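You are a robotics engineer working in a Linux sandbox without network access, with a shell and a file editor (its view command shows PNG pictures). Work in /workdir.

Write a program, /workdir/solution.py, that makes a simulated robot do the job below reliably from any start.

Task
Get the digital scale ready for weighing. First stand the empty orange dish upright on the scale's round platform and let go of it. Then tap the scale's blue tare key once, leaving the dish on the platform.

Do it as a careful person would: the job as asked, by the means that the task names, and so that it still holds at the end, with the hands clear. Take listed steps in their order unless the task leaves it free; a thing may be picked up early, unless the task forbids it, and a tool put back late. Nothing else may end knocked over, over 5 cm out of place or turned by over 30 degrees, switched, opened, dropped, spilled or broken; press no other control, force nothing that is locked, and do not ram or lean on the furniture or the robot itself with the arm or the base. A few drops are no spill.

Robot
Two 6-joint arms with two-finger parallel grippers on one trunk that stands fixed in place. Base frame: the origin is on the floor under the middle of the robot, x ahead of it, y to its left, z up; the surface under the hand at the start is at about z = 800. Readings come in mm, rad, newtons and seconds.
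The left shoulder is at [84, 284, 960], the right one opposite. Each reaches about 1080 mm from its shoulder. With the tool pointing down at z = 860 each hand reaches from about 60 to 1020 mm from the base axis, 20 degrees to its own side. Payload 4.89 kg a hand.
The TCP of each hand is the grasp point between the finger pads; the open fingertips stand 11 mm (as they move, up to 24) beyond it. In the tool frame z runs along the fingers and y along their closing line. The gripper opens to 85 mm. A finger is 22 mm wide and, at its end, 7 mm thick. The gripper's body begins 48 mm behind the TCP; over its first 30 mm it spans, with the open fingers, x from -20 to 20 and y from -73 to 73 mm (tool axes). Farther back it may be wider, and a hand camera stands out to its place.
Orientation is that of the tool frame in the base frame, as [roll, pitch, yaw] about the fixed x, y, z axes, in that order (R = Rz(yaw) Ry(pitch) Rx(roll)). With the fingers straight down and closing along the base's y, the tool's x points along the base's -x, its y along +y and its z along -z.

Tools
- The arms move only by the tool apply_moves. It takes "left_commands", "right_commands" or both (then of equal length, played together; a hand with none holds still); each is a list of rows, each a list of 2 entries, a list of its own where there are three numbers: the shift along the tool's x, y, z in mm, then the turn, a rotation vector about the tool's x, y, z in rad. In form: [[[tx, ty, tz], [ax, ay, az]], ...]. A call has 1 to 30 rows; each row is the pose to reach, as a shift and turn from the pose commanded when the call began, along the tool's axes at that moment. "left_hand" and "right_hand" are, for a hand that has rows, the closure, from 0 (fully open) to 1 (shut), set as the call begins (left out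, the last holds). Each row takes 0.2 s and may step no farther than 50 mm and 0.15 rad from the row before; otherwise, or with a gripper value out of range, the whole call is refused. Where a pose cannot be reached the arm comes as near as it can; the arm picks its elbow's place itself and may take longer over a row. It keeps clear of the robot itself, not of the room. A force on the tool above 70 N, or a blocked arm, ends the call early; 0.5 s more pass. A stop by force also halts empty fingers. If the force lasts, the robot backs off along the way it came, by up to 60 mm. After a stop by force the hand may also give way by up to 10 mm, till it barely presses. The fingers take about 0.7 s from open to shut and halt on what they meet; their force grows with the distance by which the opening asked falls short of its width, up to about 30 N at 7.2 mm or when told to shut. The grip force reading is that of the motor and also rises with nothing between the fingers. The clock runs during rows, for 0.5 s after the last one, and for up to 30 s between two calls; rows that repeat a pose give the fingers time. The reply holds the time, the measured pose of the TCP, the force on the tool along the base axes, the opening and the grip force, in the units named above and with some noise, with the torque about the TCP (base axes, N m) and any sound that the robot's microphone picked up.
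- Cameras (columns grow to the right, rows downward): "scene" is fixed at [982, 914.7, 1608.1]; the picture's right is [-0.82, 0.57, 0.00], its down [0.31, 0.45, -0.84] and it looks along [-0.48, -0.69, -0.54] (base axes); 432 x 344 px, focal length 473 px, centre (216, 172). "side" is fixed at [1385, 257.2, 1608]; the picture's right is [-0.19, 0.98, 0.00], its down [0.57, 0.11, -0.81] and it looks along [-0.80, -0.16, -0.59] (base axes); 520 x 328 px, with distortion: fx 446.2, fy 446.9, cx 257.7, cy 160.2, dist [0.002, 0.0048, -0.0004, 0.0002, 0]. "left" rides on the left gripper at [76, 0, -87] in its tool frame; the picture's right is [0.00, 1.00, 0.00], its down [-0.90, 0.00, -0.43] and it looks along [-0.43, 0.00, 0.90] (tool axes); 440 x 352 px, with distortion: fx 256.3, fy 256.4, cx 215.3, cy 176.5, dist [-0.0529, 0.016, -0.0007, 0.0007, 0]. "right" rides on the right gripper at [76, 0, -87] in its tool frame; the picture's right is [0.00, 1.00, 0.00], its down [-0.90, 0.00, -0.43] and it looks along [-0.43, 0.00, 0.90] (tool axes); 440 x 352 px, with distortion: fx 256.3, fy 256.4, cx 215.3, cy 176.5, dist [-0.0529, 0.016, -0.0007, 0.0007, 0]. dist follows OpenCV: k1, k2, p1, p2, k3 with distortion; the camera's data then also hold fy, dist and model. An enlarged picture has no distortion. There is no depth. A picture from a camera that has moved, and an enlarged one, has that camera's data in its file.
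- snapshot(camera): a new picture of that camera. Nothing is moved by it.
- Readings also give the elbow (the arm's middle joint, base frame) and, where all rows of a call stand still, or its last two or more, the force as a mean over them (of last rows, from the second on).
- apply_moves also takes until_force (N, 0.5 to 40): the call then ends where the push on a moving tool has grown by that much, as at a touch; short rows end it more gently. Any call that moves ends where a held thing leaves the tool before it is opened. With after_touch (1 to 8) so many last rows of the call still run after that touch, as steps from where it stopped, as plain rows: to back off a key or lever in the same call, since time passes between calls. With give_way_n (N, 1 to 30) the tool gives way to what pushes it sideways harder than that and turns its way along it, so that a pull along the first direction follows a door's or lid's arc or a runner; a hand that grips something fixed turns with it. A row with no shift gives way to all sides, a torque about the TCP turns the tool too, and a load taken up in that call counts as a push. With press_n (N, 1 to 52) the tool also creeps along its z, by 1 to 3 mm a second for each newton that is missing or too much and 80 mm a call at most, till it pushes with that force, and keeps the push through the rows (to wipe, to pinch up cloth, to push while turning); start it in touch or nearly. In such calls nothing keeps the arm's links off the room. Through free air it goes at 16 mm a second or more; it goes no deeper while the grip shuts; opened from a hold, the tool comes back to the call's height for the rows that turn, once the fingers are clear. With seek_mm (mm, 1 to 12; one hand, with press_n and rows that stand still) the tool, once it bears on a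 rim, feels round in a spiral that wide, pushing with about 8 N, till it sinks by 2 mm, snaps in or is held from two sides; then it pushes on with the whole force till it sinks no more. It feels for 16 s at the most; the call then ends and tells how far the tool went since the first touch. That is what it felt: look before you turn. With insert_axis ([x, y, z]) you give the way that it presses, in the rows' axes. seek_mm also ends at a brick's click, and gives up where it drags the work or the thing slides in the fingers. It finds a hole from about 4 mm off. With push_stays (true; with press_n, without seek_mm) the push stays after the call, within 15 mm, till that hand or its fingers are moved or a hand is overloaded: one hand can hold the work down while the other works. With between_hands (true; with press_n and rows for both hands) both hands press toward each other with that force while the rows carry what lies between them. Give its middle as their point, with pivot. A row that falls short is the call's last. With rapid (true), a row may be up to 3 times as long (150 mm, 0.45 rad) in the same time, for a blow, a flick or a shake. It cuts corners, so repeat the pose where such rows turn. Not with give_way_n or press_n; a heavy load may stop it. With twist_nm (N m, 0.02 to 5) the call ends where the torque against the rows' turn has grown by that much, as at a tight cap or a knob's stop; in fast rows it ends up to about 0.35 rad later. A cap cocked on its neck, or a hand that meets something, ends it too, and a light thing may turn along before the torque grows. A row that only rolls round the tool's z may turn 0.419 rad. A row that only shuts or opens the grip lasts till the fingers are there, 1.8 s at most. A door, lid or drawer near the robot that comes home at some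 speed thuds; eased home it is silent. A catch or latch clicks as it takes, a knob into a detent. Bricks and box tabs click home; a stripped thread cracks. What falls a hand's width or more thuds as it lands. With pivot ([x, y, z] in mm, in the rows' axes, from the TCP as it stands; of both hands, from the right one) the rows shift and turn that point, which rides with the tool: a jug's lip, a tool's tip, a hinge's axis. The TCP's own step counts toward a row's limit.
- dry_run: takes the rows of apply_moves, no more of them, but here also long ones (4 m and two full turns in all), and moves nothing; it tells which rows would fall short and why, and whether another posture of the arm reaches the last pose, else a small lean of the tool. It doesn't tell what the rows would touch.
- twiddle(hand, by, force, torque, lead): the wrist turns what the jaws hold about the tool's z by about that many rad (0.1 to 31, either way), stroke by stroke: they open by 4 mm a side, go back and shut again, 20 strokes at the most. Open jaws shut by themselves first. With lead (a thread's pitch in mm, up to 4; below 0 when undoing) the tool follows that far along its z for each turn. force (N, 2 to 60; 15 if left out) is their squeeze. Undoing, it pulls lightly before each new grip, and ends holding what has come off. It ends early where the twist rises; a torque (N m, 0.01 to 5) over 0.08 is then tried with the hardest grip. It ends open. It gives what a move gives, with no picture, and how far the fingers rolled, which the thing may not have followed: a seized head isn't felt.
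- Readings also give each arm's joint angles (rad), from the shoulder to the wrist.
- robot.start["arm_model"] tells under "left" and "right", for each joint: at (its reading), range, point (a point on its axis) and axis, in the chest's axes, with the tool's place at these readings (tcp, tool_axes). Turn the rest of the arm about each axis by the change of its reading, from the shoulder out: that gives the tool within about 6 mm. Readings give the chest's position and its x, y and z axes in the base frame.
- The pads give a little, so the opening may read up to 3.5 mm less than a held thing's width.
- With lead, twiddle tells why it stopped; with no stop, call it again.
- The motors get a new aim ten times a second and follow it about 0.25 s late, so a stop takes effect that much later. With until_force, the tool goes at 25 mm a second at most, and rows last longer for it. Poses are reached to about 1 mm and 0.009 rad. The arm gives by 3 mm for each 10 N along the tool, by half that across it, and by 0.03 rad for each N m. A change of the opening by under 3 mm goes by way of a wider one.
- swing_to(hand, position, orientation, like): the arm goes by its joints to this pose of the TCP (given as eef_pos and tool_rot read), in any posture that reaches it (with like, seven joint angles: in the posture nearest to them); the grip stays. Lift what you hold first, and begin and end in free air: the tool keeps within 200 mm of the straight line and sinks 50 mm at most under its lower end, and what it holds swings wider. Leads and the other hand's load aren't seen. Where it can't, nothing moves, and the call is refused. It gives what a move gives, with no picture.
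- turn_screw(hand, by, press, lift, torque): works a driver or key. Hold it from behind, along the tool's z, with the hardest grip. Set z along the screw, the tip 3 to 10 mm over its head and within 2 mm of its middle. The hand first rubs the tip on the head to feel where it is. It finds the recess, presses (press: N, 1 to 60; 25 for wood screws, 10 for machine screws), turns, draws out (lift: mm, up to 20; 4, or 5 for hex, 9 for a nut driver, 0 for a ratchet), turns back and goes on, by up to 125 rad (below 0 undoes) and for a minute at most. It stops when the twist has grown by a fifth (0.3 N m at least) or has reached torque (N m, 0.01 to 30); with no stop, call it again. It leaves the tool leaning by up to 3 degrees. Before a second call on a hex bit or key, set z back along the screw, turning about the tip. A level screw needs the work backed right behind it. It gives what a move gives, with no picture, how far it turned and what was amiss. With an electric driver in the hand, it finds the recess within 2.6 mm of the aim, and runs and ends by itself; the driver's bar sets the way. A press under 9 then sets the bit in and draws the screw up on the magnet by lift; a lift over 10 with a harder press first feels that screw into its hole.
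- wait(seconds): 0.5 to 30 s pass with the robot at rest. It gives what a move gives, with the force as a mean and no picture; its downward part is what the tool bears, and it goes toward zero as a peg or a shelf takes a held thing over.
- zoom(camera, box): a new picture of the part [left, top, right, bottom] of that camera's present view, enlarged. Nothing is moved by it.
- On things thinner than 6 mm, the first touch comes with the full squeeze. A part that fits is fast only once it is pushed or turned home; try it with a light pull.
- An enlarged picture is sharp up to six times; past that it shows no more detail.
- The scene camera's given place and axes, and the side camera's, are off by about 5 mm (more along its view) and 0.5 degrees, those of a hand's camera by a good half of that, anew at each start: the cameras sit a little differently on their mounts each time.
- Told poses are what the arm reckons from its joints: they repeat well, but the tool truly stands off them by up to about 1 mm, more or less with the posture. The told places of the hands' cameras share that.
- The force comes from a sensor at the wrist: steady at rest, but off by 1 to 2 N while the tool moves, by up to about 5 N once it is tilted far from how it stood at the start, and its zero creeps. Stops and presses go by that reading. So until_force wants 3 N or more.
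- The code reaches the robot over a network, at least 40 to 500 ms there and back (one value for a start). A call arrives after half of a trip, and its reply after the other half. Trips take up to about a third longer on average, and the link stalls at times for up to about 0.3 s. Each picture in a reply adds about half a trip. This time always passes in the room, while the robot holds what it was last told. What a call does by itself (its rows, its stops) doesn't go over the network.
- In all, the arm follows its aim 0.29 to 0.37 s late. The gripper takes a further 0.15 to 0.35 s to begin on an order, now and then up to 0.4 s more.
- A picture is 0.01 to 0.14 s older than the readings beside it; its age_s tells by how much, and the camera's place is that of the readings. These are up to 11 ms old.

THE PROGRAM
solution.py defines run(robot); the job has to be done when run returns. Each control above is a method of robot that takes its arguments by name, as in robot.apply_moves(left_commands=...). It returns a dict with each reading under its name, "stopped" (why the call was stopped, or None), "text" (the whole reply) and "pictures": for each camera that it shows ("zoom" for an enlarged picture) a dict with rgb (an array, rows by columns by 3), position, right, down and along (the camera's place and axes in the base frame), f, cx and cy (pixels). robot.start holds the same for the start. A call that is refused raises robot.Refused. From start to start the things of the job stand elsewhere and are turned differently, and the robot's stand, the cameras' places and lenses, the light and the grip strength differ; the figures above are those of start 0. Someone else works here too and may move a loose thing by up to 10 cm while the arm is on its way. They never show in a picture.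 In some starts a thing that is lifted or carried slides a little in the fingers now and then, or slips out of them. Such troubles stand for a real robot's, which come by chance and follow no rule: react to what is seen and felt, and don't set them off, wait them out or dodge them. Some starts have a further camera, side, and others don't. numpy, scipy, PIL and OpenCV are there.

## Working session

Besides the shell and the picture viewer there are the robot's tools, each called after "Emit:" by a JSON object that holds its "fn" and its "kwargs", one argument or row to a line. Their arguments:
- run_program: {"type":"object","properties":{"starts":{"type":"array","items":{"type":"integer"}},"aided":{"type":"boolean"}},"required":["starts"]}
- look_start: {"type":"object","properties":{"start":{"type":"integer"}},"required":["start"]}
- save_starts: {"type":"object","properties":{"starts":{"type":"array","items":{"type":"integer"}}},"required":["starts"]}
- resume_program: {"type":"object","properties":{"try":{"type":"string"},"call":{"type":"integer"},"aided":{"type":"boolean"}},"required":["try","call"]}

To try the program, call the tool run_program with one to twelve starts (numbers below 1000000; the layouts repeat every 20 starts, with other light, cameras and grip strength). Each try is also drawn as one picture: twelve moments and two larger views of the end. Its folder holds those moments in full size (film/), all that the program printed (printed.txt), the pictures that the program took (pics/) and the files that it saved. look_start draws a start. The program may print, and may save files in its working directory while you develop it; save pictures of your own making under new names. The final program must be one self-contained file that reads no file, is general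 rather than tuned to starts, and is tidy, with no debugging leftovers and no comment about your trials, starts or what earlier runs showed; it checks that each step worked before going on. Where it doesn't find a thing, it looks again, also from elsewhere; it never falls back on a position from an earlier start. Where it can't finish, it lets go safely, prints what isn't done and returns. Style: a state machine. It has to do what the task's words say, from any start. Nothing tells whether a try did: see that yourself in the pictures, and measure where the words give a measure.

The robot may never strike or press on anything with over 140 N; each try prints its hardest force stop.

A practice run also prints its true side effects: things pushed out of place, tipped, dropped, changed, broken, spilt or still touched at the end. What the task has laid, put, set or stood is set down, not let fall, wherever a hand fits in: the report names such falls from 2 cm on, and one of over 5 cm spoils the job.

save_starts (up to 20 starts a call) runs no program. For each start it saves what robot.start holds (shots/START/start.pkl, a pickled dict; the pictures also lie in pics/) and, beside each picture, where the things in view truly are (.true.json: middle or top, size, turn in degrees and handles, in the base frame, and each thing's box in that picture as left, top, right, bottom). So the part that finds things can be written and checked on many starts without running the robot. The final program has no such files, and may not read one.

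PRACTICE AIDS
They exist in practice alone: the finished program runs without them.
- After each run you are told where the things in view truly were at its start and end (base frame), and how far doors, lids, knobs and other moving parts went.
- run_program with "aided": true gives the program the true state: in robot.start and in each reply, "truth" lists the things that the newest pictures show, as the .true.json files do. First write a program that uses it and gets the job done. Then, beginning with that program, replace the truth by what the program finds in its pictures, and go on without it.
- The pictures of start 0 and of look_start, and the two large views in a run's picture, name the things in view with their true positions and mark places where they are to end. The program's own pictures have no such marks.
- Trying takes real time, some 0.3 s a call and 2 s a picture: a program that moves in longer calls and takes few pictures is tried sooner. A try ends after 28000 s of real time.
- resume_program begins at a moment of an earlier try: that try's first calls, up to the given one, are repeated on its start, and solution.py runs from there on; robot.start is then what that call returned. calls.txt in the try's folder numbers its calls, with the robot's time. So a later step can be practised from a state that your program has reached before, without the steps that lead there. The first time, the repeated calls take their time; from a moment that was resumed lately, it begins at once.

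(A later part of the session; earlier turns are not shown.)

View /workdir/dev/m_scene0.png

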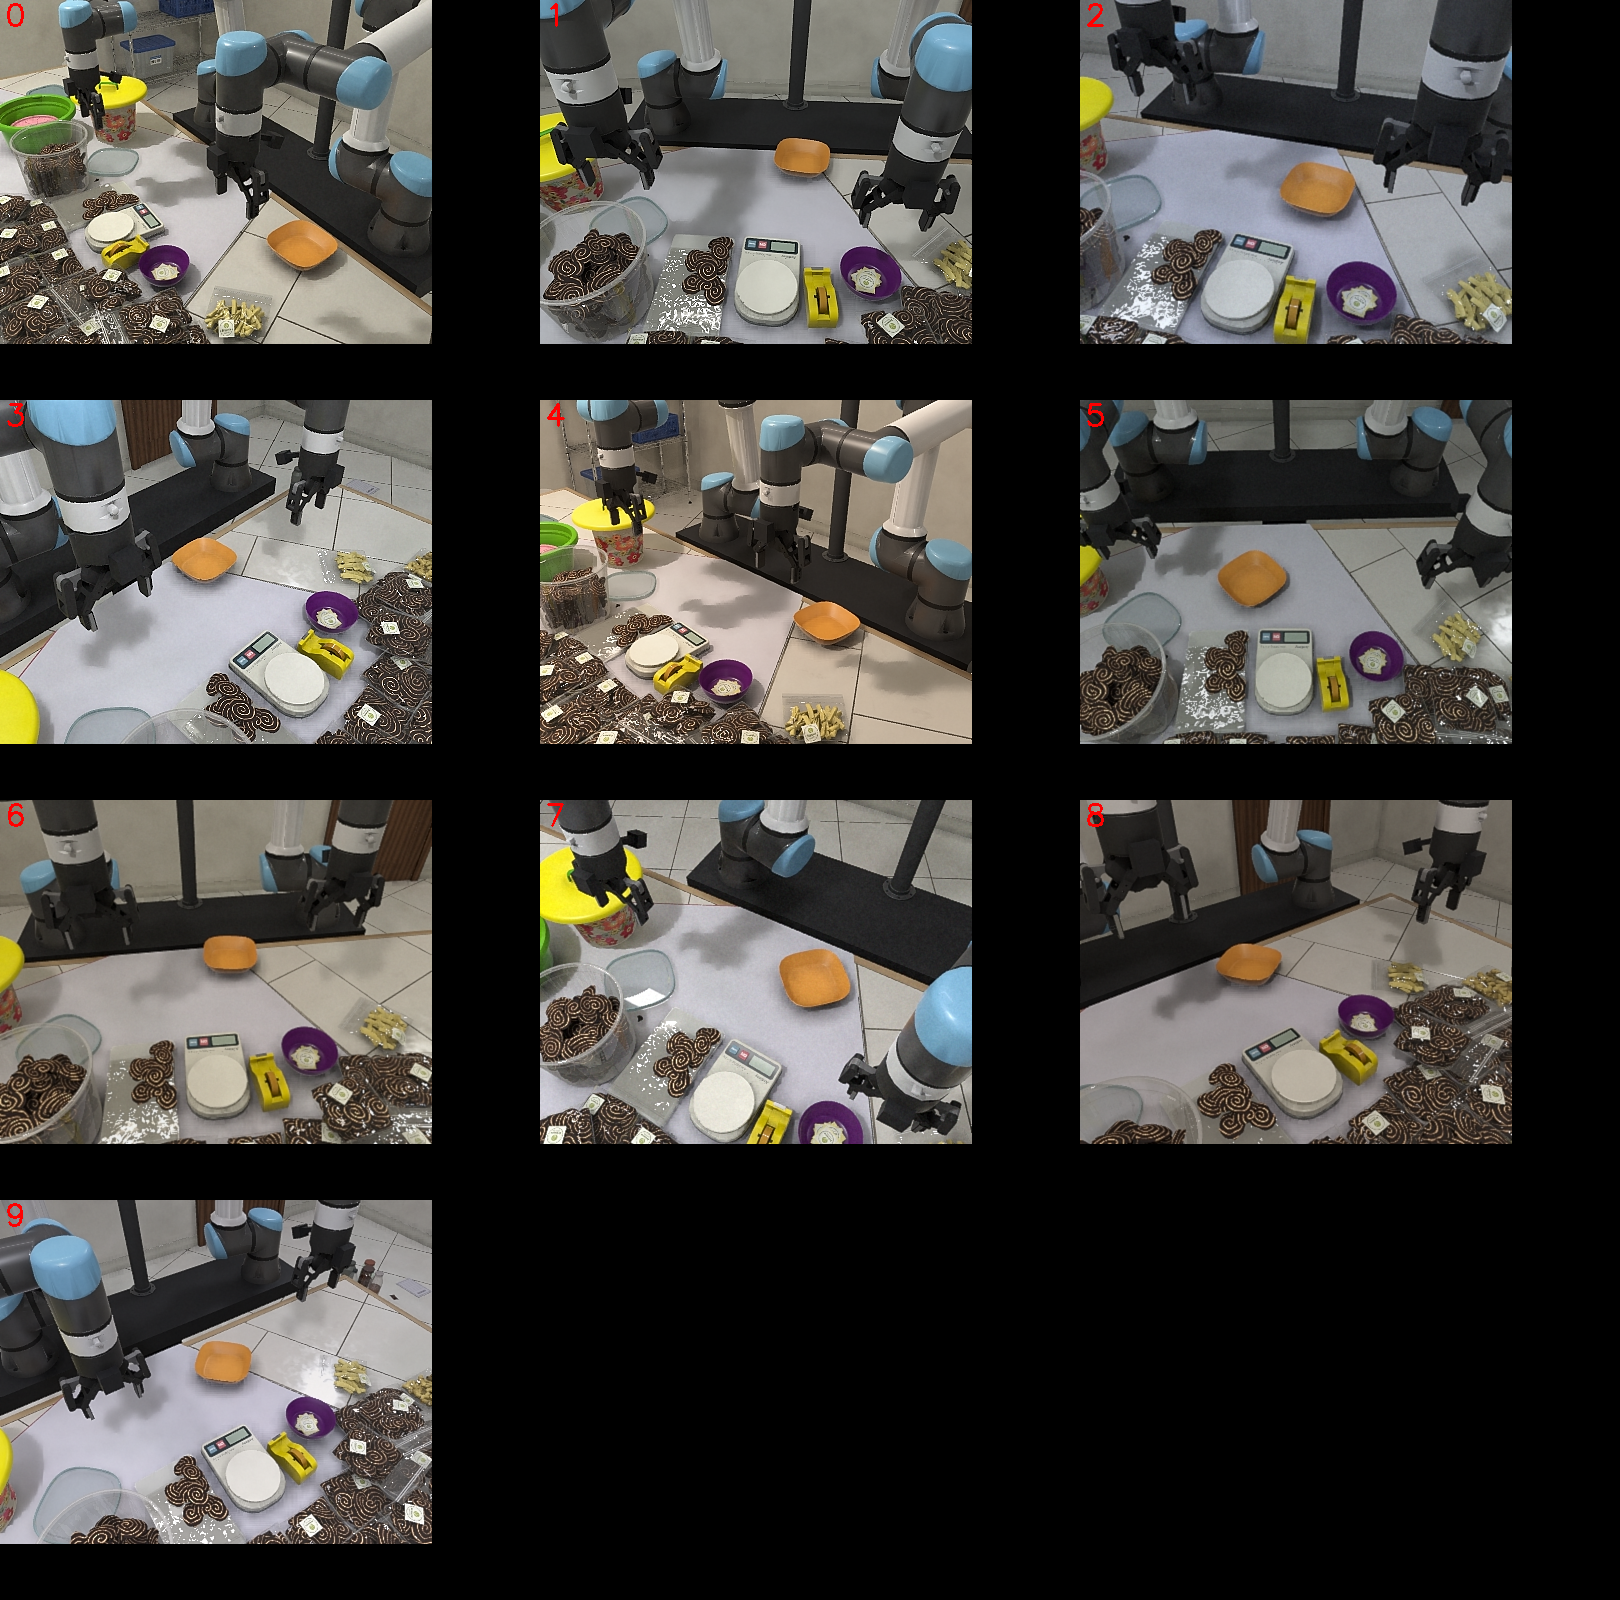

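View /workdir/dev/m_scene1.png

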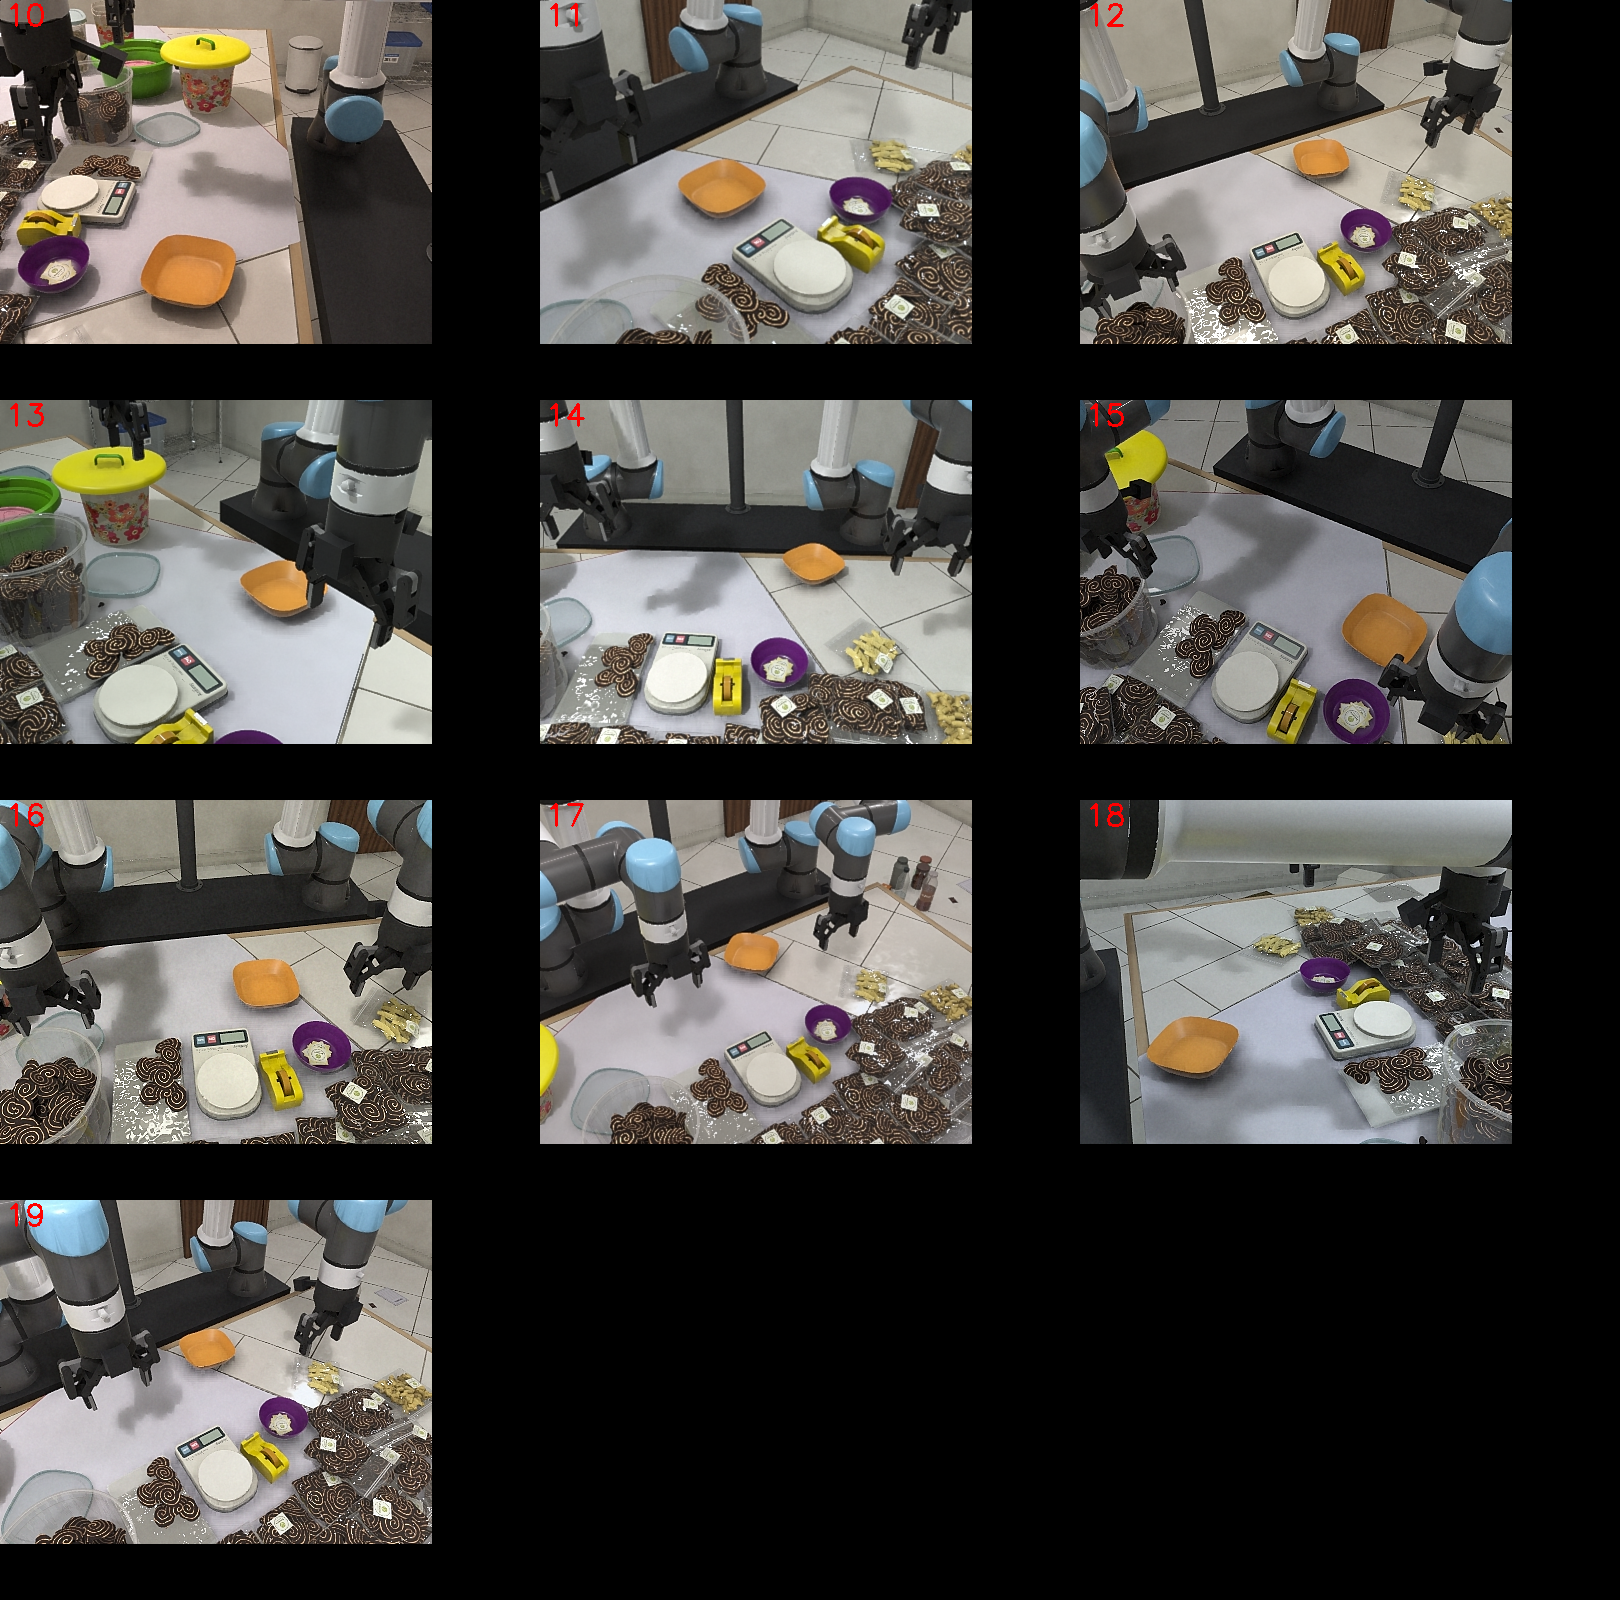

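```bash
cd /workdir; cat > dev/base.py <<'E'
import numpy as np, pickle, cv2
from scipy.spatial.transform import Rotation as Rot
DOWN=np.diag([-1.,1.,-1.])
def Rz(a): return Rot.from_rotvec([0,0,a]).as_matrix()
def Rx(a): return Rot.from_rotvec([a,0,0]).as_matrix()
def Ry(a): return Rot.from_rotvec([0,a,0]).as_matrix()
class B:
    def __init__(s,robot):
        s.r=robot; s.last=robot.start; s.n=0
    def pose(s,h):
        return np.array(s.last[h+'_eef_pos'],float),Rot.from_euler('xyz',s.last[h+'_tool_rot']).as_matrix()
    def rows(s,h,p,R,step=45,ang=0.14):
        p0,R0=s.pose(h)
        t=R0.T@(np.array(p,float)-p0); w=Rot.from_matrix(R0.T@R).as_rotvec()
        n=int(max(1,np.ceil(np.linalg.norm(t)/step),np.ceil(np.linalg.norm(w)/ang)))
        return [[(t*k/n).tolist(),(w*k/n).tolist()] for k in range(1,n+1)]
    def go(s,h,p,R,step=45,grip=None,hold=1,**kw):
        rows=s.rows(h,p,R,step); rows+=[rows[-1]]*hold
        a={h+'_commands':rows[:30]}
        if grip is not None: a[h+'_hand']=grip
        s.last=s.r.apply_moves(**a,**kw)
        p1,R1=s.pose(h)
        print('go',h,np.round(p,1),'err',np.round(p1-p,1),np.round(Rot.from_matrix(R1@R.T).as_rotvec(),3),'F',s.last[h+'_force'],'M',s.last[h+'_moment'],'w',s.last[h+'_grip_width'],s.last[h+'_grip_force'],s.last['stopped'],'t',s.last['clock'],list(s.last['pictures']))
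        return s.last
    def save(s,name,rep=None):
        pickle.dump(dict(rep or s.last),open(name+'.pkl','wb'))
    def truth(s,name,rep=None):
        for t in (rep or s.last).get('truth',[]):
            if t['name']==name: return t
E
cat dev/base.py > solution.py; cat >> solution.py <<'E'
def run(robot):
    b=B(robot)
    print(type(robot.start['truth']), str(robot.start['truth'])[:300])
    T=robot.start['truth']
    d=b.truth('plastic dish'); pl=np.array(b.truth('scale platform')['top']); c=np.array(d['centre'])
    b.go('right',pl+[-40,0,200],DOWN); b.save('s0'); print(b.last['text'])
    b.go('right',pl+[-120,0,150],Ry(0.44)@DOWN); b.save('s1')
    b.save('s1z',robot.zoom(camera='right',box=[100,60,340,300]))
    b.go('right',pl+[-101,-38,70],DOWN,grip=1,hold=5); b.save('s2')
    z=robot.zoom(camera='right',box=[140,90,340,250]); b.save('s2z',z); print(z['text'])
    b.go('right',pl+[-220,0,50],Ry(-0.6)@DOWN,grip=0); b.save('s3')
    b.go('right',[500,-250,1100],DOWN)
    b.go('left',c+[0,0,200],DOWN); b.save('d0'); print(b.truth('plastic dish'))
    c=np.array(b.truth('plastic dish')['centre'])
    b.go('left',c+[30,0,100],Ry(0.44)@DOWN); b.save('d1')
    b.go('left',c+[0,-50,150],Rz(np.pi/2)@DOWN); b.save('d2')
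    b.go('left',c+[0,-130,50],Rz(np.pi/2)@Ry(-0.7)@DOWN); b.save('d3')
    b.go('left',c+[0,-150,110],Rz(np.pi/2)@Ry(-1.1)@DOWN); b.save('d4')
    b.go('left',c+[0,-50,200],Rz(np.pi/2)@DOWN)
E
```

```text
(no output)
```

Emit:
{"fn": "run_program", "kwargs": {
  "starts": [0],
  "aided": true
}}

```text
start 0: the program ran to its end; ended at 25 s after 13 calls; force stops 0; side effects: none; picture: runs/002_start0/film.png
truly, at the start (base frame, mm): plastic dish middle [306.0, 318.0, 818.0], turned 94.0 degrees; scale platform top [665.0, -7.0, 836.0], turned -90.0 degrees; tare key middle [564.0, -45.0, 826.0], slid to -0.0 (shut 0.0, open 2.0); spiral cracker middle [651.0, -263.0, 890.0], turned 90.0 degrees; spiral cracker middle [668.0, -266.0, 891.0], turned -31.0 degrees; spiral cracker middle [648.0, -271.0, 884.0], turned -81.0 degrees; spiral cracker middle [690.0, -247.0, 888.0], turned 111.0 degrees; spiral cracker middle [634.0, -312.0, 900.0], turned -104.0 degrees; spiral cracker middle [718.0, -277.0, 905.0], turned -84.0 degrees; spiral cracker middle [653.0, -328.0, 906.0], turned -138.0 degrees; spiral cracker middle [652.0, -301.0, 886.0], turned -38.0 degrees; spiral cracker middle [621.0, -297.0, 878.0], turned -118.0 degrees; spiral cracker middle [692.0, -288.0, 891.0], turned 124.0 degrees; spiral cracker middle [692.0, -280.0, 885.0], turned -37.0 degrees; spiral cracker middle [680.0, -258.0, 869.0], turned 157.0 degrees; spiral cracker middle [735.0, -264.0, 903.0], turned -120.0 degrees
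truly, at the end (base frame, mm): plastic dish middle [391.0, 342.0, 818.0], turned 94.0 degrees; scale platform top [665.0, -7.0, 836.0], turned -90.0 degrees; tare key middle [564.0, -45.0, 826.0], slid to -0.0 (shut 0.0, open 2.0); spiral cracker middle [634.0, -312.0, 900.0], turned -104.0 degrees; spiral cracker middle [621.0, -297.0, 878.0], turned -118.0 degrees; spiral cracker middle [653.0, -328.0, 906.0], turned -138.0 degrees; spiral cracker middle [651.0, -263.0, 890.0], turned 90.0 degrees; spiral cracker middle [648.0, -271.0, 884.0], turned -81.0 degrees; spiral cracker middle [639.0, -349.0, 893.0], turned 24.0 degrees; spiral cracker middle [652.0, -301.0, 886.0], turned -38.0 degrees; spiral cracker middle [668.0, -266.0, 891.0], turned -31.0 degrees; spiral cracker middle [628.0, -325.0, 870.0], turned -113.0 degrees; spiral cracker middle [667.0, -322.0, 896.0], turned 92.0 degrees; spiral cracker middle [641.0, -284.0, 861.0], turned -154.0 degrees; spiral cracker middle [672.0, -351.0, 903.0], turned -48.0 degrees; spiral cracker middle [664.0, -345.0, 892.0], turned -149.0 degrees
truly, parts that move: tare key slides from 0 (shut) to 2 (open) mm: -0 at the start, -0 to -0 on the way, -0 at the end; power key slides from 0 (shut) to 2 (open) mm: -0 at the start, -0 to -0 on the way, -0 at the end; tape roll turns from 0 (shut) to 360 (open) degrees: 0 at the start, 0 to 0 on the way, 0 at the end
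e': 'tare key', 'centre': [564.0, -45.0, 826.0], 'handle
go right [ 625.   -7. 1036.] err [ 0.  -0.1  0.3] [-0.002  0.002  0.001] F [0.0, -0.5, 0.3] M [0.06, -0.01, 0.01] w 85.1 0.1 None t 2.0 []
clock: 2.0
left_eef_pos: [556.5, 370.6, 1098.9]
left_tool_rot: [-3.142, 0.0, 3.139]
left_force: [0.2, -0.4, 0.3]
left_moment: [0.06, 0.02, 0.03]
left_grip_width: 85.1
left_grip_force: 0.0
left_joint angles: [-0.173, -0.021, 0.0, 1.705, 1.684, 1.571, -0.175]
left_elbow: [52.0, 412.0, 1385.0]
right_eef_pos: [625.0, -7.1, 1036.3]
right_tool_rot: [-3.14, -0.002, -3.141]
right_force: [0.0, -0.5, 0.3]
right_moment: [0.06, -0.01, 0.01]
right_grip_width: 85.1
right_grip_force: 0.1
right_joint angles: [0.438, 0.489, 0.0, 1.227, 1.714, 1.571, 0.44]
right_elbow: [238.1, -328.9, 1335.2]
right joints allow a turn about the tool's z of: [2.618, -3.491]
chest position: [0.1, -0.1, 960.0]
chest axes: [[1.0, 0.0001, 0.0], [-0.0001, 1.0, 0.0001], [0.0, -0.0001, 1.0]]
go right [545.  -7. 986.] err [ 0.4  0.4 -0.3] [ 0.001 -0.002 -0.001] F [0.5, 0.6, 0.7] M [-0.09, 0.11, 0.04] w 85.1 0.1 None t 3.8 []
go right [564. -45. 906.] err [-0.2 -0.4  0.1] [0.002 0.002 0.002] F [0.6, -0.5, -0.4] M [0.09, 0.08, 0.01] w 0.0 24.6 None t 6.5 []
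2.16 times; it has an f, cx and cy of its own
go right [445.  -7. 886.] err [ 0.   0.3 -0.1] [-0.001  0.001  0.001] F [0.1, -0.3, -0.4] M [0.08, -0.15, 0.08] w 85.1 0.0 None t 8.7 []
go right [ 500 -250 1100] err [-1.4  0.6 -0.4] [ 0.002 -0.004 -0.002] F [0.1, 1.4, 0.3] M [-0.18, 0.02, 0.01] w 85.1 0.0 None t 11.3 []
go left [ 306.  318. 1018.] err [ 0.2 -0.6 -0.5] [ 0.    -0.002 -0.003] F [0.4, -0.4, -0.4] M [0.09, 0.05, 0.01] w 85.1 0.0 None t 13.5 []
{'name': 'plastic dish', 'centre': [306.0, 318.0, 818.0], 'size': [150.0, 149.0, 36.0], 'yaw': 94.0, 'tilt': 0, 'foot_top_z': [800.0, 836.0]}
go left [336. 318. 918.] err [-0.9  0.4  0. ] [0.001 0.001 0.005] F [-0.8, -0.3, -1.7] M [0.01, -0.02, -0.02] w 85.1 0.1 None t 15.3 []
go left [306. 268. 968.] err [1.2 0.1 0.5] [-0.003  0.002 -0.003] F [0.3, 0.1, -0.1] M [-0.02, 0.05, 0.0] w 85.1 0.1 None t 18.6 []
go left [306. 188. 868.] err [-0.7 -0.2 -0.4] [ 0.003 -0.004  0.004] F [0.5, 1.3, 0.2] M [-0.17, 0.09, 0.06] w 85.1 0.0 None t 20.8 []
go left [306. 168. 928.] err [0.  0.5 0.2] [-0.002  0.003 -0.002] F [0.3, 2.2, -0.4] M [-0.13, 0.05, 0.01] w 85.1 0.0 None t 22.4 []
go left [ 306.  268. 1018.] err [ 0.4 -0.6  0.4] [-0.002 -0.002 -0.   ] F [-0.1, -0.5, 0.0] M [0.07, -0.02, 0.02] w 85.1 0.0 None t 25.0 []
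```

```bash
cd /workdir; cat >> dev/base.py <<'E'
    def snap(s,cam,name):
        s.last=s.r.snapshot(camera=cam); s.save(name); return s.last['pictures'][cam]
E
cat dev/base.py > solution.py; cat >> solution.py <<'E'
def run(robot):
    b=B(robot)
    d=b.truth('plastic dish'); pl=np.array(b.truth('scale platform')['top']); c=np.array(d['centre'])
    b.go('right',pl+[-40,0,200],DOWN); b.snap('right','s0'); print(b.last['text'], list(b.last))
    b.last=robot.wait(seconds=0.5)
    b.go('right',pl+[-20,0,150],Ry(0.44)@DOWN); b.save('s1',robot.snapshot(camera='right'))
    b.save('s1z',robot.zoom(camera='right',box=[100,60,340,300]))
    b.go('right',pl+[-101,-38,70],DOWN,grip=1,hold=5); b.save('s2',robot.snapshot(camera='right'))
    z=robot.zoom(camera='right',box=[140,90,340,250]); b.save('s2z',z)
    b.go('right',pl+[-220,0,50],Ry(-0.6)@DOWN,grip=0); b.save('s3',robot.snapshot(camera='right'))
    b.go('right',[500,-250,1100],DOWN)
    def S(n):
        r=robot.snapshot(camera='left'); b.save(n,r); t=b.truth('plastic dish',r); print(t); return np.array(t['centre'])
    b.go('left',c+[0,0,200],DOWN); c=S('d0')
    b.go('left',c+[30,0,100],Ry(0.44)@DOWN); c=S('d1')
    b.go('left',c+[30,0,100],Ry(0.44)@DOWN); c=S('d1')
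    b.go('left',c+[0,-50,150],Rz(np.pi/2)@DOWN); c=S('d2')
    b.go('left',c+[0,-150,50],Rz(np.pi/2)@Ry(-0.7)@DOWN); c=S('d3')
    b.go('left',c+[0,-170,90],Rz(np.pi/2)@Ry(-1.2)@DOWN); c=S('d4')
    b.go('left',c+[0,-50,200],Rz(np.pi/2)@DOWN)
E
cat > dev/mont.py <<'E'
import sys,pickle,numpy as np,cv2
from PIL import Image
def load(f):
    if f.endswith('pkl'):
        d=pickle.load(open(f,'rb')); return list(d['pictures'].values())[0]['rgb']
    return np.array(Image.open(f).convert('RGB'))
def mont(ims,out,cols=3,w=520,labels=None):
    h=int(w*0.8); t=[]
    for i,r in enumerate(ims):
        k=min(w/r.shape[1],h/r.shape[0]); r=cv2.resize(r,None,fx=k,fy=k,interpolation=cv2.INTER_CUBIC if k>1 else cv2.INTER_AREA)[:h,:w]
        c=np.zeros((h,w,3),np.uint8); c[:r.shape[0],:r.shape[1]]=r
        if labels: cv2.putText(c,str(labels[i]),(3,14),0,0.5,(255,0,0),1)
        t.append(c)
    while len(t)%cols: t.append(t[0]*0)
    Image.fromarray(np.vstack([np.hstack(t[i:i+cols]) for i in range(0,len(t),cols)])).save(out)
if __name__=='__main__':
    fs=sys.argv[3:]
    mont([load(f) for f in fs],'/workdir/dev/m.png',int(sys.argv[1]),int(sys.argv[2]),[f[-24:] for f in fs])
E
```

```text
(no output)
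```

Emit:
{"fn": "run_program", "kwargs": {
  "starts": [0],
  "aided": true
}}

```text
start 0: the program ran to its end; ended at 30 s after 25 calls; force stops 0; side effects: none; picture: runs/003_start0/film.png
truly, at the start (base frame, mm): plastic dish middle [306.0, 318.0, 818.0], turned 94.0 degrees; scale platform top [665.0, -7.0, 836.0], turned -90.0 degrees; tare key middle [564.0, -45.0, 826.0], slid to -0.0 (shut 0.0, open 2.0); spiral cracker middle [651.0, -263.0, 890.0], turned 90.0 degrees; spiral cracker middle [668.0, -266.0, 891.0], turned -31.0 degrees; spiral cracker middle [648.0, -271.0, 884.0], turned -81.0 degrees; spiral cracker middle [690.0, -247.0, 888.0], turned 111.0 degrees; spiral cracker middle [634.0, -312.0, 900.0], turned -104.0 degrees; spiral cracker middle [718.0, -277.0, 905.0], turned -84.0 degrees; spiral cracker middle [653.0, -328.0, 906.0], turned -138.0 degrees; spiral cracker middle [652.0, -301.0, 886.0], turned -38.0 degrees; spiral cracker middle [621.0, -297.0, 878.0], turned -118.0 degrees; spiral cracker middle [692.0, -288.0, 891.0], turned 124.0 degrees; spiral cracker middle [692.0, -280.0, 885.0], turned -37.0 degrees; spiral cracker middle [680.0, -258.0, 869.0], turned 157.0 degrees; spiral cracker middle [735.0, -264.0, 903.0], turned -120.0 degrees
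truly, at the end (base frame, mm): plastic dish middle [306.0, 318.0, 818.0], turned 94.0 degrees; scale platform top [665.0, -7.0, 836.0], turned -90.0 degrees; tare key middle [564.0, -45.0, 826.0], slid to -0.0 (shut 0.0, open 2.0); spiral cracker middle [634.0, -312.0, 900.0], turned -104.0 degrees; spiral cracker middle [653.0, -328.0, 906.0], turned -138.0 degrees; spiral cracker middle [621.0, -297.0, 878.0], turned -118.0 degrees; spiral cracker middle [651.0, -263.0, 890.0], turned 90.0 degrees; spiral cracker middle [648.0, -271.0, 884.0], turned -81.0 degrees; spiral cracker middle [639.0, -349.0, 893.0], turned 24.0 degrees; spiral cracker middle [652.0, -301.0, 886.0], turned -38.0 degrees; spiral cracker middle [668.0, -266.0, 891.0], turned -31.0 degrees; spiral cracker middle [628.0, -325.0, 870.0], turned -113.0 degrees; spiral cracker middle [667.0, -322.0, 896.0], turned 92.0 degrees; spiral cracker middle [641.0, -284.0, 861.0], turned -154.0 degrees; spiral cracker middle [672.0, -351.0, 903.0], turned -48.0 degrees; spiral cracker middle [664.0, -345.0, 892.0], turned -149.0 degrees
truly, parts that move: tare key slides from 0 (shut) to 2 (open) mm: -0 at the start, -0 to -0 on the way, -0 at the end; power key slides from 0 (shut) to 2 (open) mm: -0 at the start, -0 to -0 on the way, -0 at the end; tape roll turns from 0 (shut) to 360 (open) degrees: 0 at the start, 0 to 0 on the way, 0 at the end
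 0.2] [-0.002  0.002  0.001] F [-0.1, -0.7, 0.1] M [0.11, -0.03, 0.01] w 85.1 0.1 None t 1.9 []
taken ['stopped', 'text', 'taken', 'truth', 'pictures']
go right [645.  -7. 986.] err [-0.5 -0.4 -0.2] [ 0.001 -0.004  0.001] F [-0.3, 0.6, -0.2] M [-0.08, 0.06, 0.04] w 85.1 0.1 None t 5.0 []
go right [564. -45. 906.] err [ 0.1 -0.4  0.5] [-0.002 -0.     0.003] F [0.1, -0.4, -0.2] M [0.08, 0.03, 0.01] w 0.0 24.5 None t 8.0 []
go right [445.  -7. 886.] err [0.  0.5 0.4] [ 0.001  0.001 -0.005] F [0.0, -0.5, -0.1] M [0.1, -0.16, 0.11] w 85.1 0.2 None t 10.5 []
go right [ 500 -250 1100] err [0.7 0.8 0.1] [-0.002  0.001  0.002] F [0.5, 0.0, 0.3] M [-0.01, 0.08, -0.02] w 85.1 0.1 None t 13.3 []
go left [ 306.  318. 1018.] err [ 0.6 -0.5 -0.5] [ 0.    -0.002 -0.003] F [0.4, -0.4, 0.1] M [0.07, 0.03, 0.0] w 85.1 0.0 None t 15.4 []
{'name': 'plastic dish', 'centre': [306.0, 318.0, 818.0], 'size': [150.0, 149.0, 36.0], 'yaw': 94.0, 'tilt': 0, 'foot_top_z': [800.0, 836.0]}
go left [336. 318. 918.] err [-0.4  0.4  0.2] [-0.001 -0.     0.004] F [-0.7, 0.3, -1.6] M [-0.06, -0.02, 0.02] w 85.1 0.0 None t 17.4 []
{'name': 'plastic dish', 'centre': [306.0, 318.0, 818.0], 'size': [150.0, 149.0, 36.0], 'yaw': 94.0, 'tilt': 0, 'foot_top_z': [800.0, 836.0]}
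go left [336. 318. 918.] err [-0.4  0.4  0.2] [-0.001 -0.002  0.004] F [-0.3, 0.1, -1.8] M [-0.06, 0.05, 0.0] w 85.1 0.1 None t 18.8 []
{'name': 'plastic dish', 'centre': [306.0, 318.0, 818.0], 'size': [150.0, 149.0, 36.0], 'yaw': 94.0, 'tilt': 0, 'foot_top_z': [800.0, 836.0]}
go left [306. 268. 968.] err [ 0.1 -0.2  0. ] [ 0.006  0.002 -0.003] F [-0.2, 0.0, -0.1] M [0.0, -0.04, 0.01] w 85.1 0.0 None t 22.4 []
{'name': 'plastic dish', 'centre': [306.0, 318.0, 818.0], 'size': [150.0, 149.0, 36.0], 'yaw': 94.0, 'tilt': 0, 'foot_top_z': [800.0, 836.0]}
go left [306. 168. 868.] err [-0.9 -1.4  0.3] [-0.    -0.    -0.002] F [0.2, 1.6, 0.0] M [-0.18, 0.06, 0.01] w 85.1 0.0 None t 24.5 []
{'name': 'plastic dish', 'centre': [306.0, 318.0, 818.0], 'size': [150.0, 149.0, 36.0], 'yaw': 94.0, 'tilt': 0, 'foot_top_z': [800.0, 836.0]}
go left [306. 148. 908.] err [0.7 0.3 0.2] [-0.004  0.003 -0.004] F [0.6, 2.0, -0.2] M [-0.08, 0.09, 0.05] w 85.1 0.1 None t 26.5 []
{'name': 'plastic dish', 'centre': [306.0, 318.0, 818.0], 'size': [150.0, 149.0, 36.0], 'yaw': 94.0, 'tilt': 0, 'foot_top_z': [800.0, 836.0]}
go left [ 306.  268. 1018.] err [-0.9  0.2  0.1] [-0.002  0.001 -0.   ] F [0.0, -0.4, -0.3] M [0.05, -0.01, 0.02] w 85.1 0.0 None t 29.5 []
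```

```bash
cd /workdir; R=$(ls -d runs/* | tail -1); ls $R $R/pics; python dev/mont.py 3 560 $R/{s0,s1,s1z,s2,s2z,s3,d1,d3,d4}.pkl
```

```text
runs/003_start0:
calls.txt
d0.pkl
d1.pkl
d2.pkl
d3.pkl
d4.pkl
film
film.png
pics
printed.txt
s0.pkl
s1.pkl
s1z.pkl
s2.pkl
s2z.pkl
s3.pkl
solution.py

runs/003_start0/pics:
000_left.json
000_left.png
000_right.json
000_right.png
000_scene.json
000_scene.png
000_side.json
000_side.png
002_right.json
002_right.png
006_right.json
006_right.png
007_zoom.json
007_zoom.png
009_right.json
009_right.png
010_zoom.json
010_zoom.png
013_right.json
013_right.png
016_left.json
016_left.png
019_left.json
019_left.png
021_left.json
021_left.png
024_left.json
024_left.png
026_left.json
026_left.png
028_left.json
028_left.png
```

View /workdir/dev/m.png

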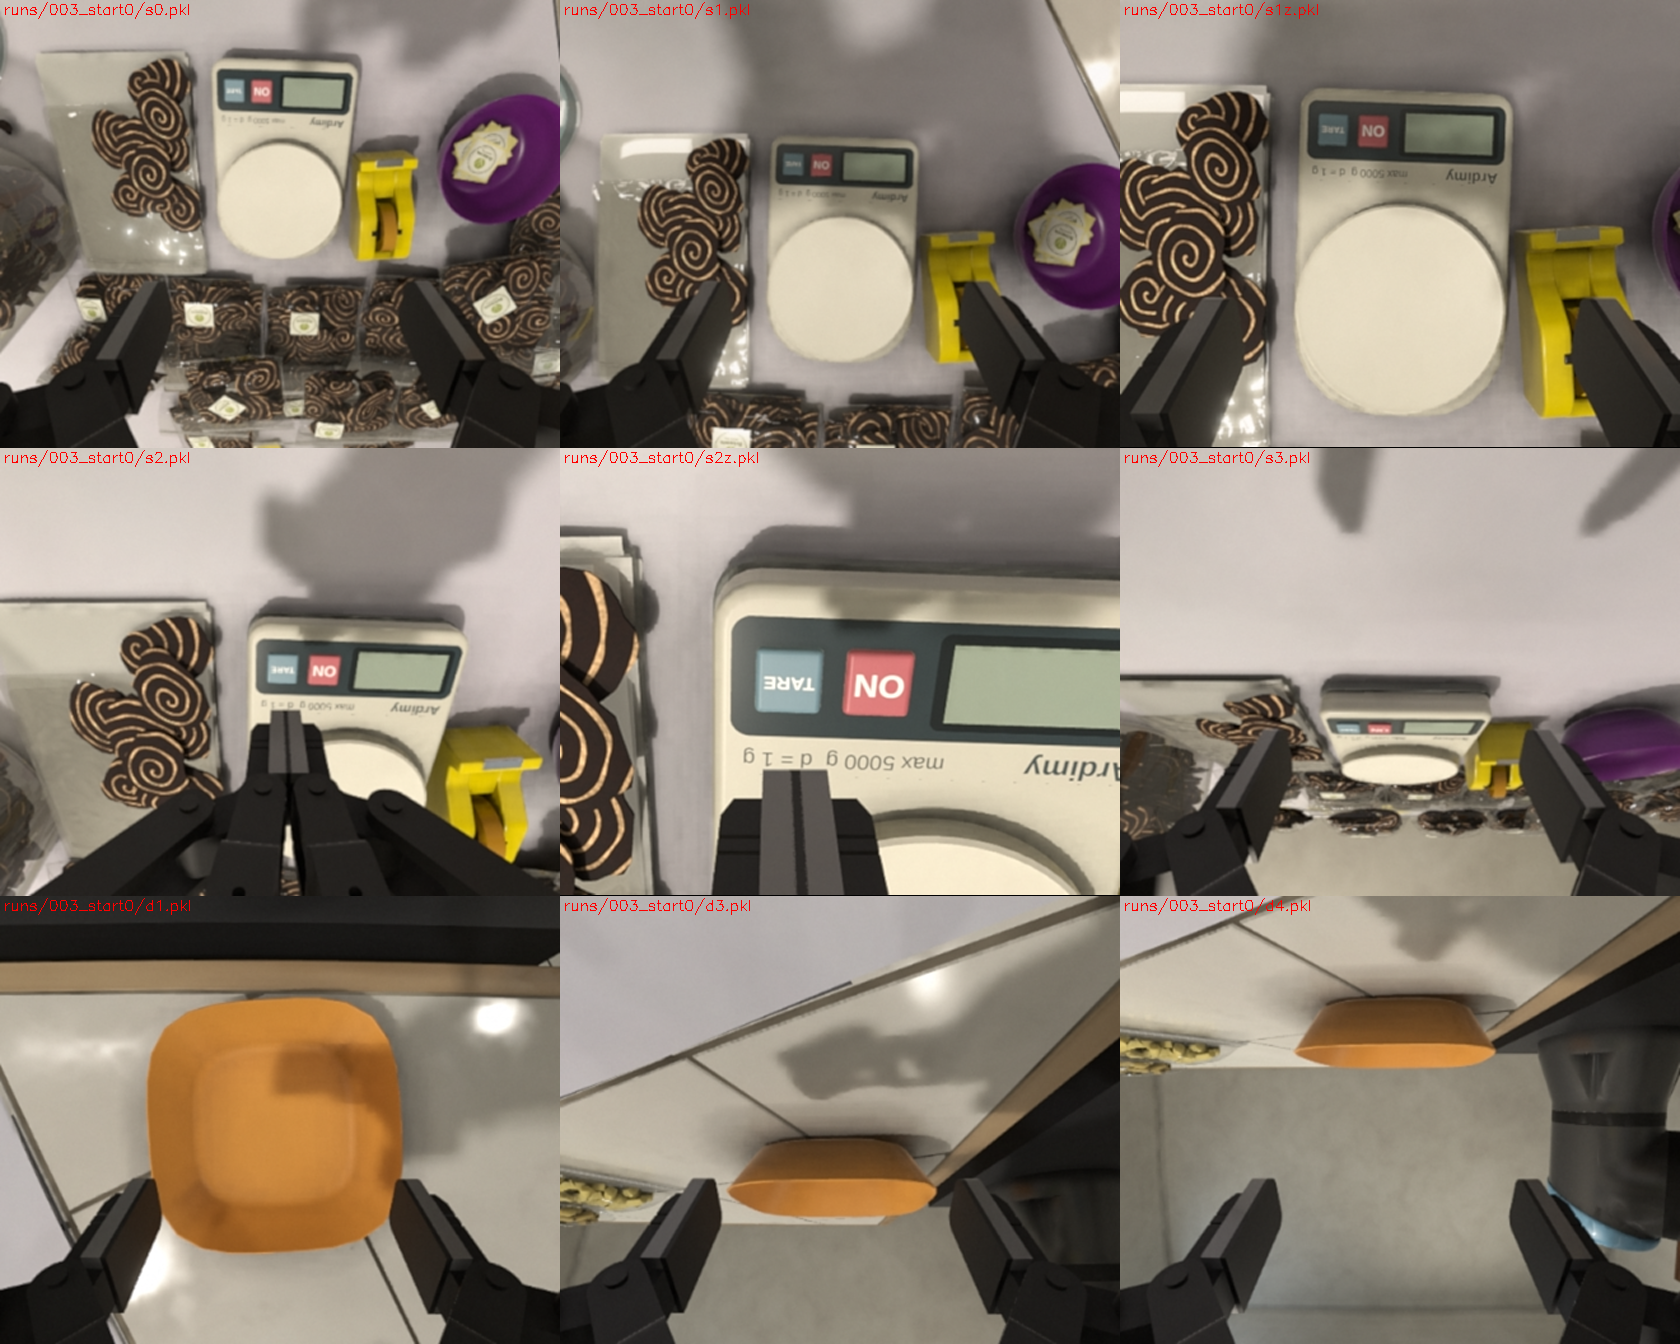

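```bash
cd /workdir; cat > dev/cam.py <<'E'
import numpy as np,cv2,pickle
class Cam:
    def __init__(s,p):
        s.rgb=np.asarray(p['rgb']); s.pos=np.array(p['position'],float)
        M=np.array([p['right'],p['down'],p['along']],float); u,_,v=np.linalg.svd(M); s.R=u@v
        s.K=np.array([[p['f'],0,p['cx']],[0,p.get('fy',p['f']),p['cy']],[0,0,1]],float)
        s.d=np.array(p.get('dist',np.zeros(5)),float)
    def proj(s,P):
        P=np.asarray(P,float); q=(P.reshape(-1,3)-s.pos)@s.R.T
        return cv2.projectPoints(q,np.zeros(3),np.zeros(3),s.K,s.d)[0].reshape(P.shape[:-1]+(2,))
    def back(s,uv,z):
        n=cv2.undistortPoints(np.asarray(uv,float).reshape(-1,1,2),s.K,s.d).reshape(-1,2)
        r=np.c_[n,np.ones(len(n))]@s.R
        return s.pos+r*((z-s.pos[2])/r[:,2:3])
    def plan(s,c,half,res):
        a=np.arange(-half,half+1e-6,res); X,Y=np.meshgrid(c[0]+a,c[1]+a,indexing='ij')
        uv=s.proj(np.stack([X,Y,X*0+c[2]],-1)).astype(np.float32)
        return cv2.remap(s.rgb,uv[...,0],uv[...,1],cv2.INTER_CUBIC)
def L(f): return Cam(list(pickle.load(open(f,'rb'))['pictures'].values())[0])
E
cat > dev/meas.py <<'E'
import sys; sys.path.insert(0,'dev')
from cam import *; from mont import mont
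from scipy.optimize import least_squares
R='runs/003_start0/'
def mask(c):
    h=cv2.cvtColor(c.rgb,cv2.COLOR_RGB2HSV); m=((h[...,0]>7)&(h[...,0]<20)&(h[...,1]>135)).astype(np.uint8)
    cs,_=cv2.findContours(m,cv2.RETR_EXTERNAL,cv2.CHAIN_APPROX_NONE); return max(cs,key=cv2.contourArea)[:,0]
for n in ['d0','d1','d2']:
    c=L(R+n+'.pkl'); P=c.back(mask(c),836)[:,:2]
    def f(x):
        q=(P-x[:2])@np.array([[np.cos(x[2]),-np.sin(x[2])],[np.sin(x[2]),np.cos(x[2])]])
        r=np.hypot(*q.T); return r-r/((abs(q[:,0])/x[3])**x[5]+(abs(q[:,1])/x[4])**x[5])**(1/x[5])
    r=least_squares(f,[306,318,0,75,75,4],loss='soft_l1'); print(n,r.x.round(2),np.degrees(r.x[2]),r.fun.std())
c=L(R+'d4.pkl'); uv=mask(c)
n=cv2.undistortPoints(uv.astype(float).reshape(-1,1,2),c.K,c.d).reshape(-1,2); r=np.c_[n,np.ones(len(n))]@c.R
print(c.pos)
ims=[]
for nm in ['d4','d3']:
  c=L(R+nm+'.pkl'); uv=mask(c); x0,y0=uv.min(0)-10; x1,y1=uv.max(0)+10
  im=cv2.resize(c.rgb[y0:y1,x0:x1],None,fx=5,fy=5,interpolation=cv2.INTER_CUBIC)
  t=np.linspace(0,2*np.pi,100)
  for z,a in [(836,75),(818,64),(800,52)]:
    rr=a/(abs(np.cos(t))**3.5+abs(np.sin(t))**3.5)**(1/3.5); P=np.c_[306+rr*np.cos(t+.07),318+rr*np.sin(t+.07),t*0+z]
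    for u in (c.proj(P)-[x0,y0]+.5)*5: cv2.circle(im,tuple(int(k) for k in u),1,(0,0,255),-1)
  ims.append(im[::-1].copy())
for nm,cc,h,res in [('s1z',[635,-7,828],100,.25),('s2z',[574,-25,828],50,.125),('s0',[635,-7,836],100,.25),('d1',[306,318,803],100,.25)]:
    im=L(R+nm+'.pkl').plan(cc,h,res)
    for k in range(0,801,int(10/res)):
        for j in range(0,801,int(10/res)): cv2.circle(im,(k,j),1,(0,0,255),-1)
    cv2.circle(im,(400,400),4,(0,255,0),1)
    ims.append(im)
from PIL import Image
W=801
o=np.vstack([np.hstack([cv2.copyMakeBorder(cv2.resize(i,None,fx=W/i.shape[1],fy=W/i.shape[1])[:380],0,380,0,0,0)[:380] for i in ims[:2]]),np.hstack(ims[2:4]),np.hstack(ims[4:6])])
Image.fromarray(o).save('dev/m.png')
E
python dev/meas.py; cat runs/003_start0/calls.txt | head -20; cat runs/003_start0/pics/010_zoom.json
```

```text
d0 [3.0490e+02 3.1951e+02 5.0000e-02 7.4510e+01 7.4600e+01 3.3400e+00] 3.130990364276908 0.3896518131375266
d1 [3.0650e+02 3.1887e+02 5.0000e-02 7.4730e+01 7.4760e+01 3.3900e+00] 3.0105223719301413 0.5745775580659901
d2 [3.0535e+02 3.1908e+02 6.0000e-02 7.4640e+01 7.4300e+01 3.3600e+00] 3.2513370932939565 0.4590039548010045
[305.4  40.4 868.2]
1 1.9 s apply_moves
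2 2.1 s snapshot
3 3.2 s wait
4 5.0 s apply_moves
5 5.2 s snapshot
6 5.3 s zoom
7 8.0 s apply_moves
8 8.2 s snapshot
9 8.4 s zoom
10 10.5 s apply_moves
11 10.6 s snapshot
12 13.3 s apply_moves
13 15.4 s apply_moves
14 15.6 s snapshot
15 17.4 s apply_moves
16 17.5 s snapshot
17 18.8 s apply_moves
18 18.9 s snapshot
19 22.4 s apply_moves
20 22.5 s snapshot
{"position": [487.8, -45.2, 993.0], "right": [-0.0005, 1.0, -0.0007], "down": [0.9028, 0.0007, 0.4302], "along": [0.4302, -0.0004, -0.9028], "f": 553.3, "cx": 165.4, "cy": 189.5, "age_s": 0.041}
```

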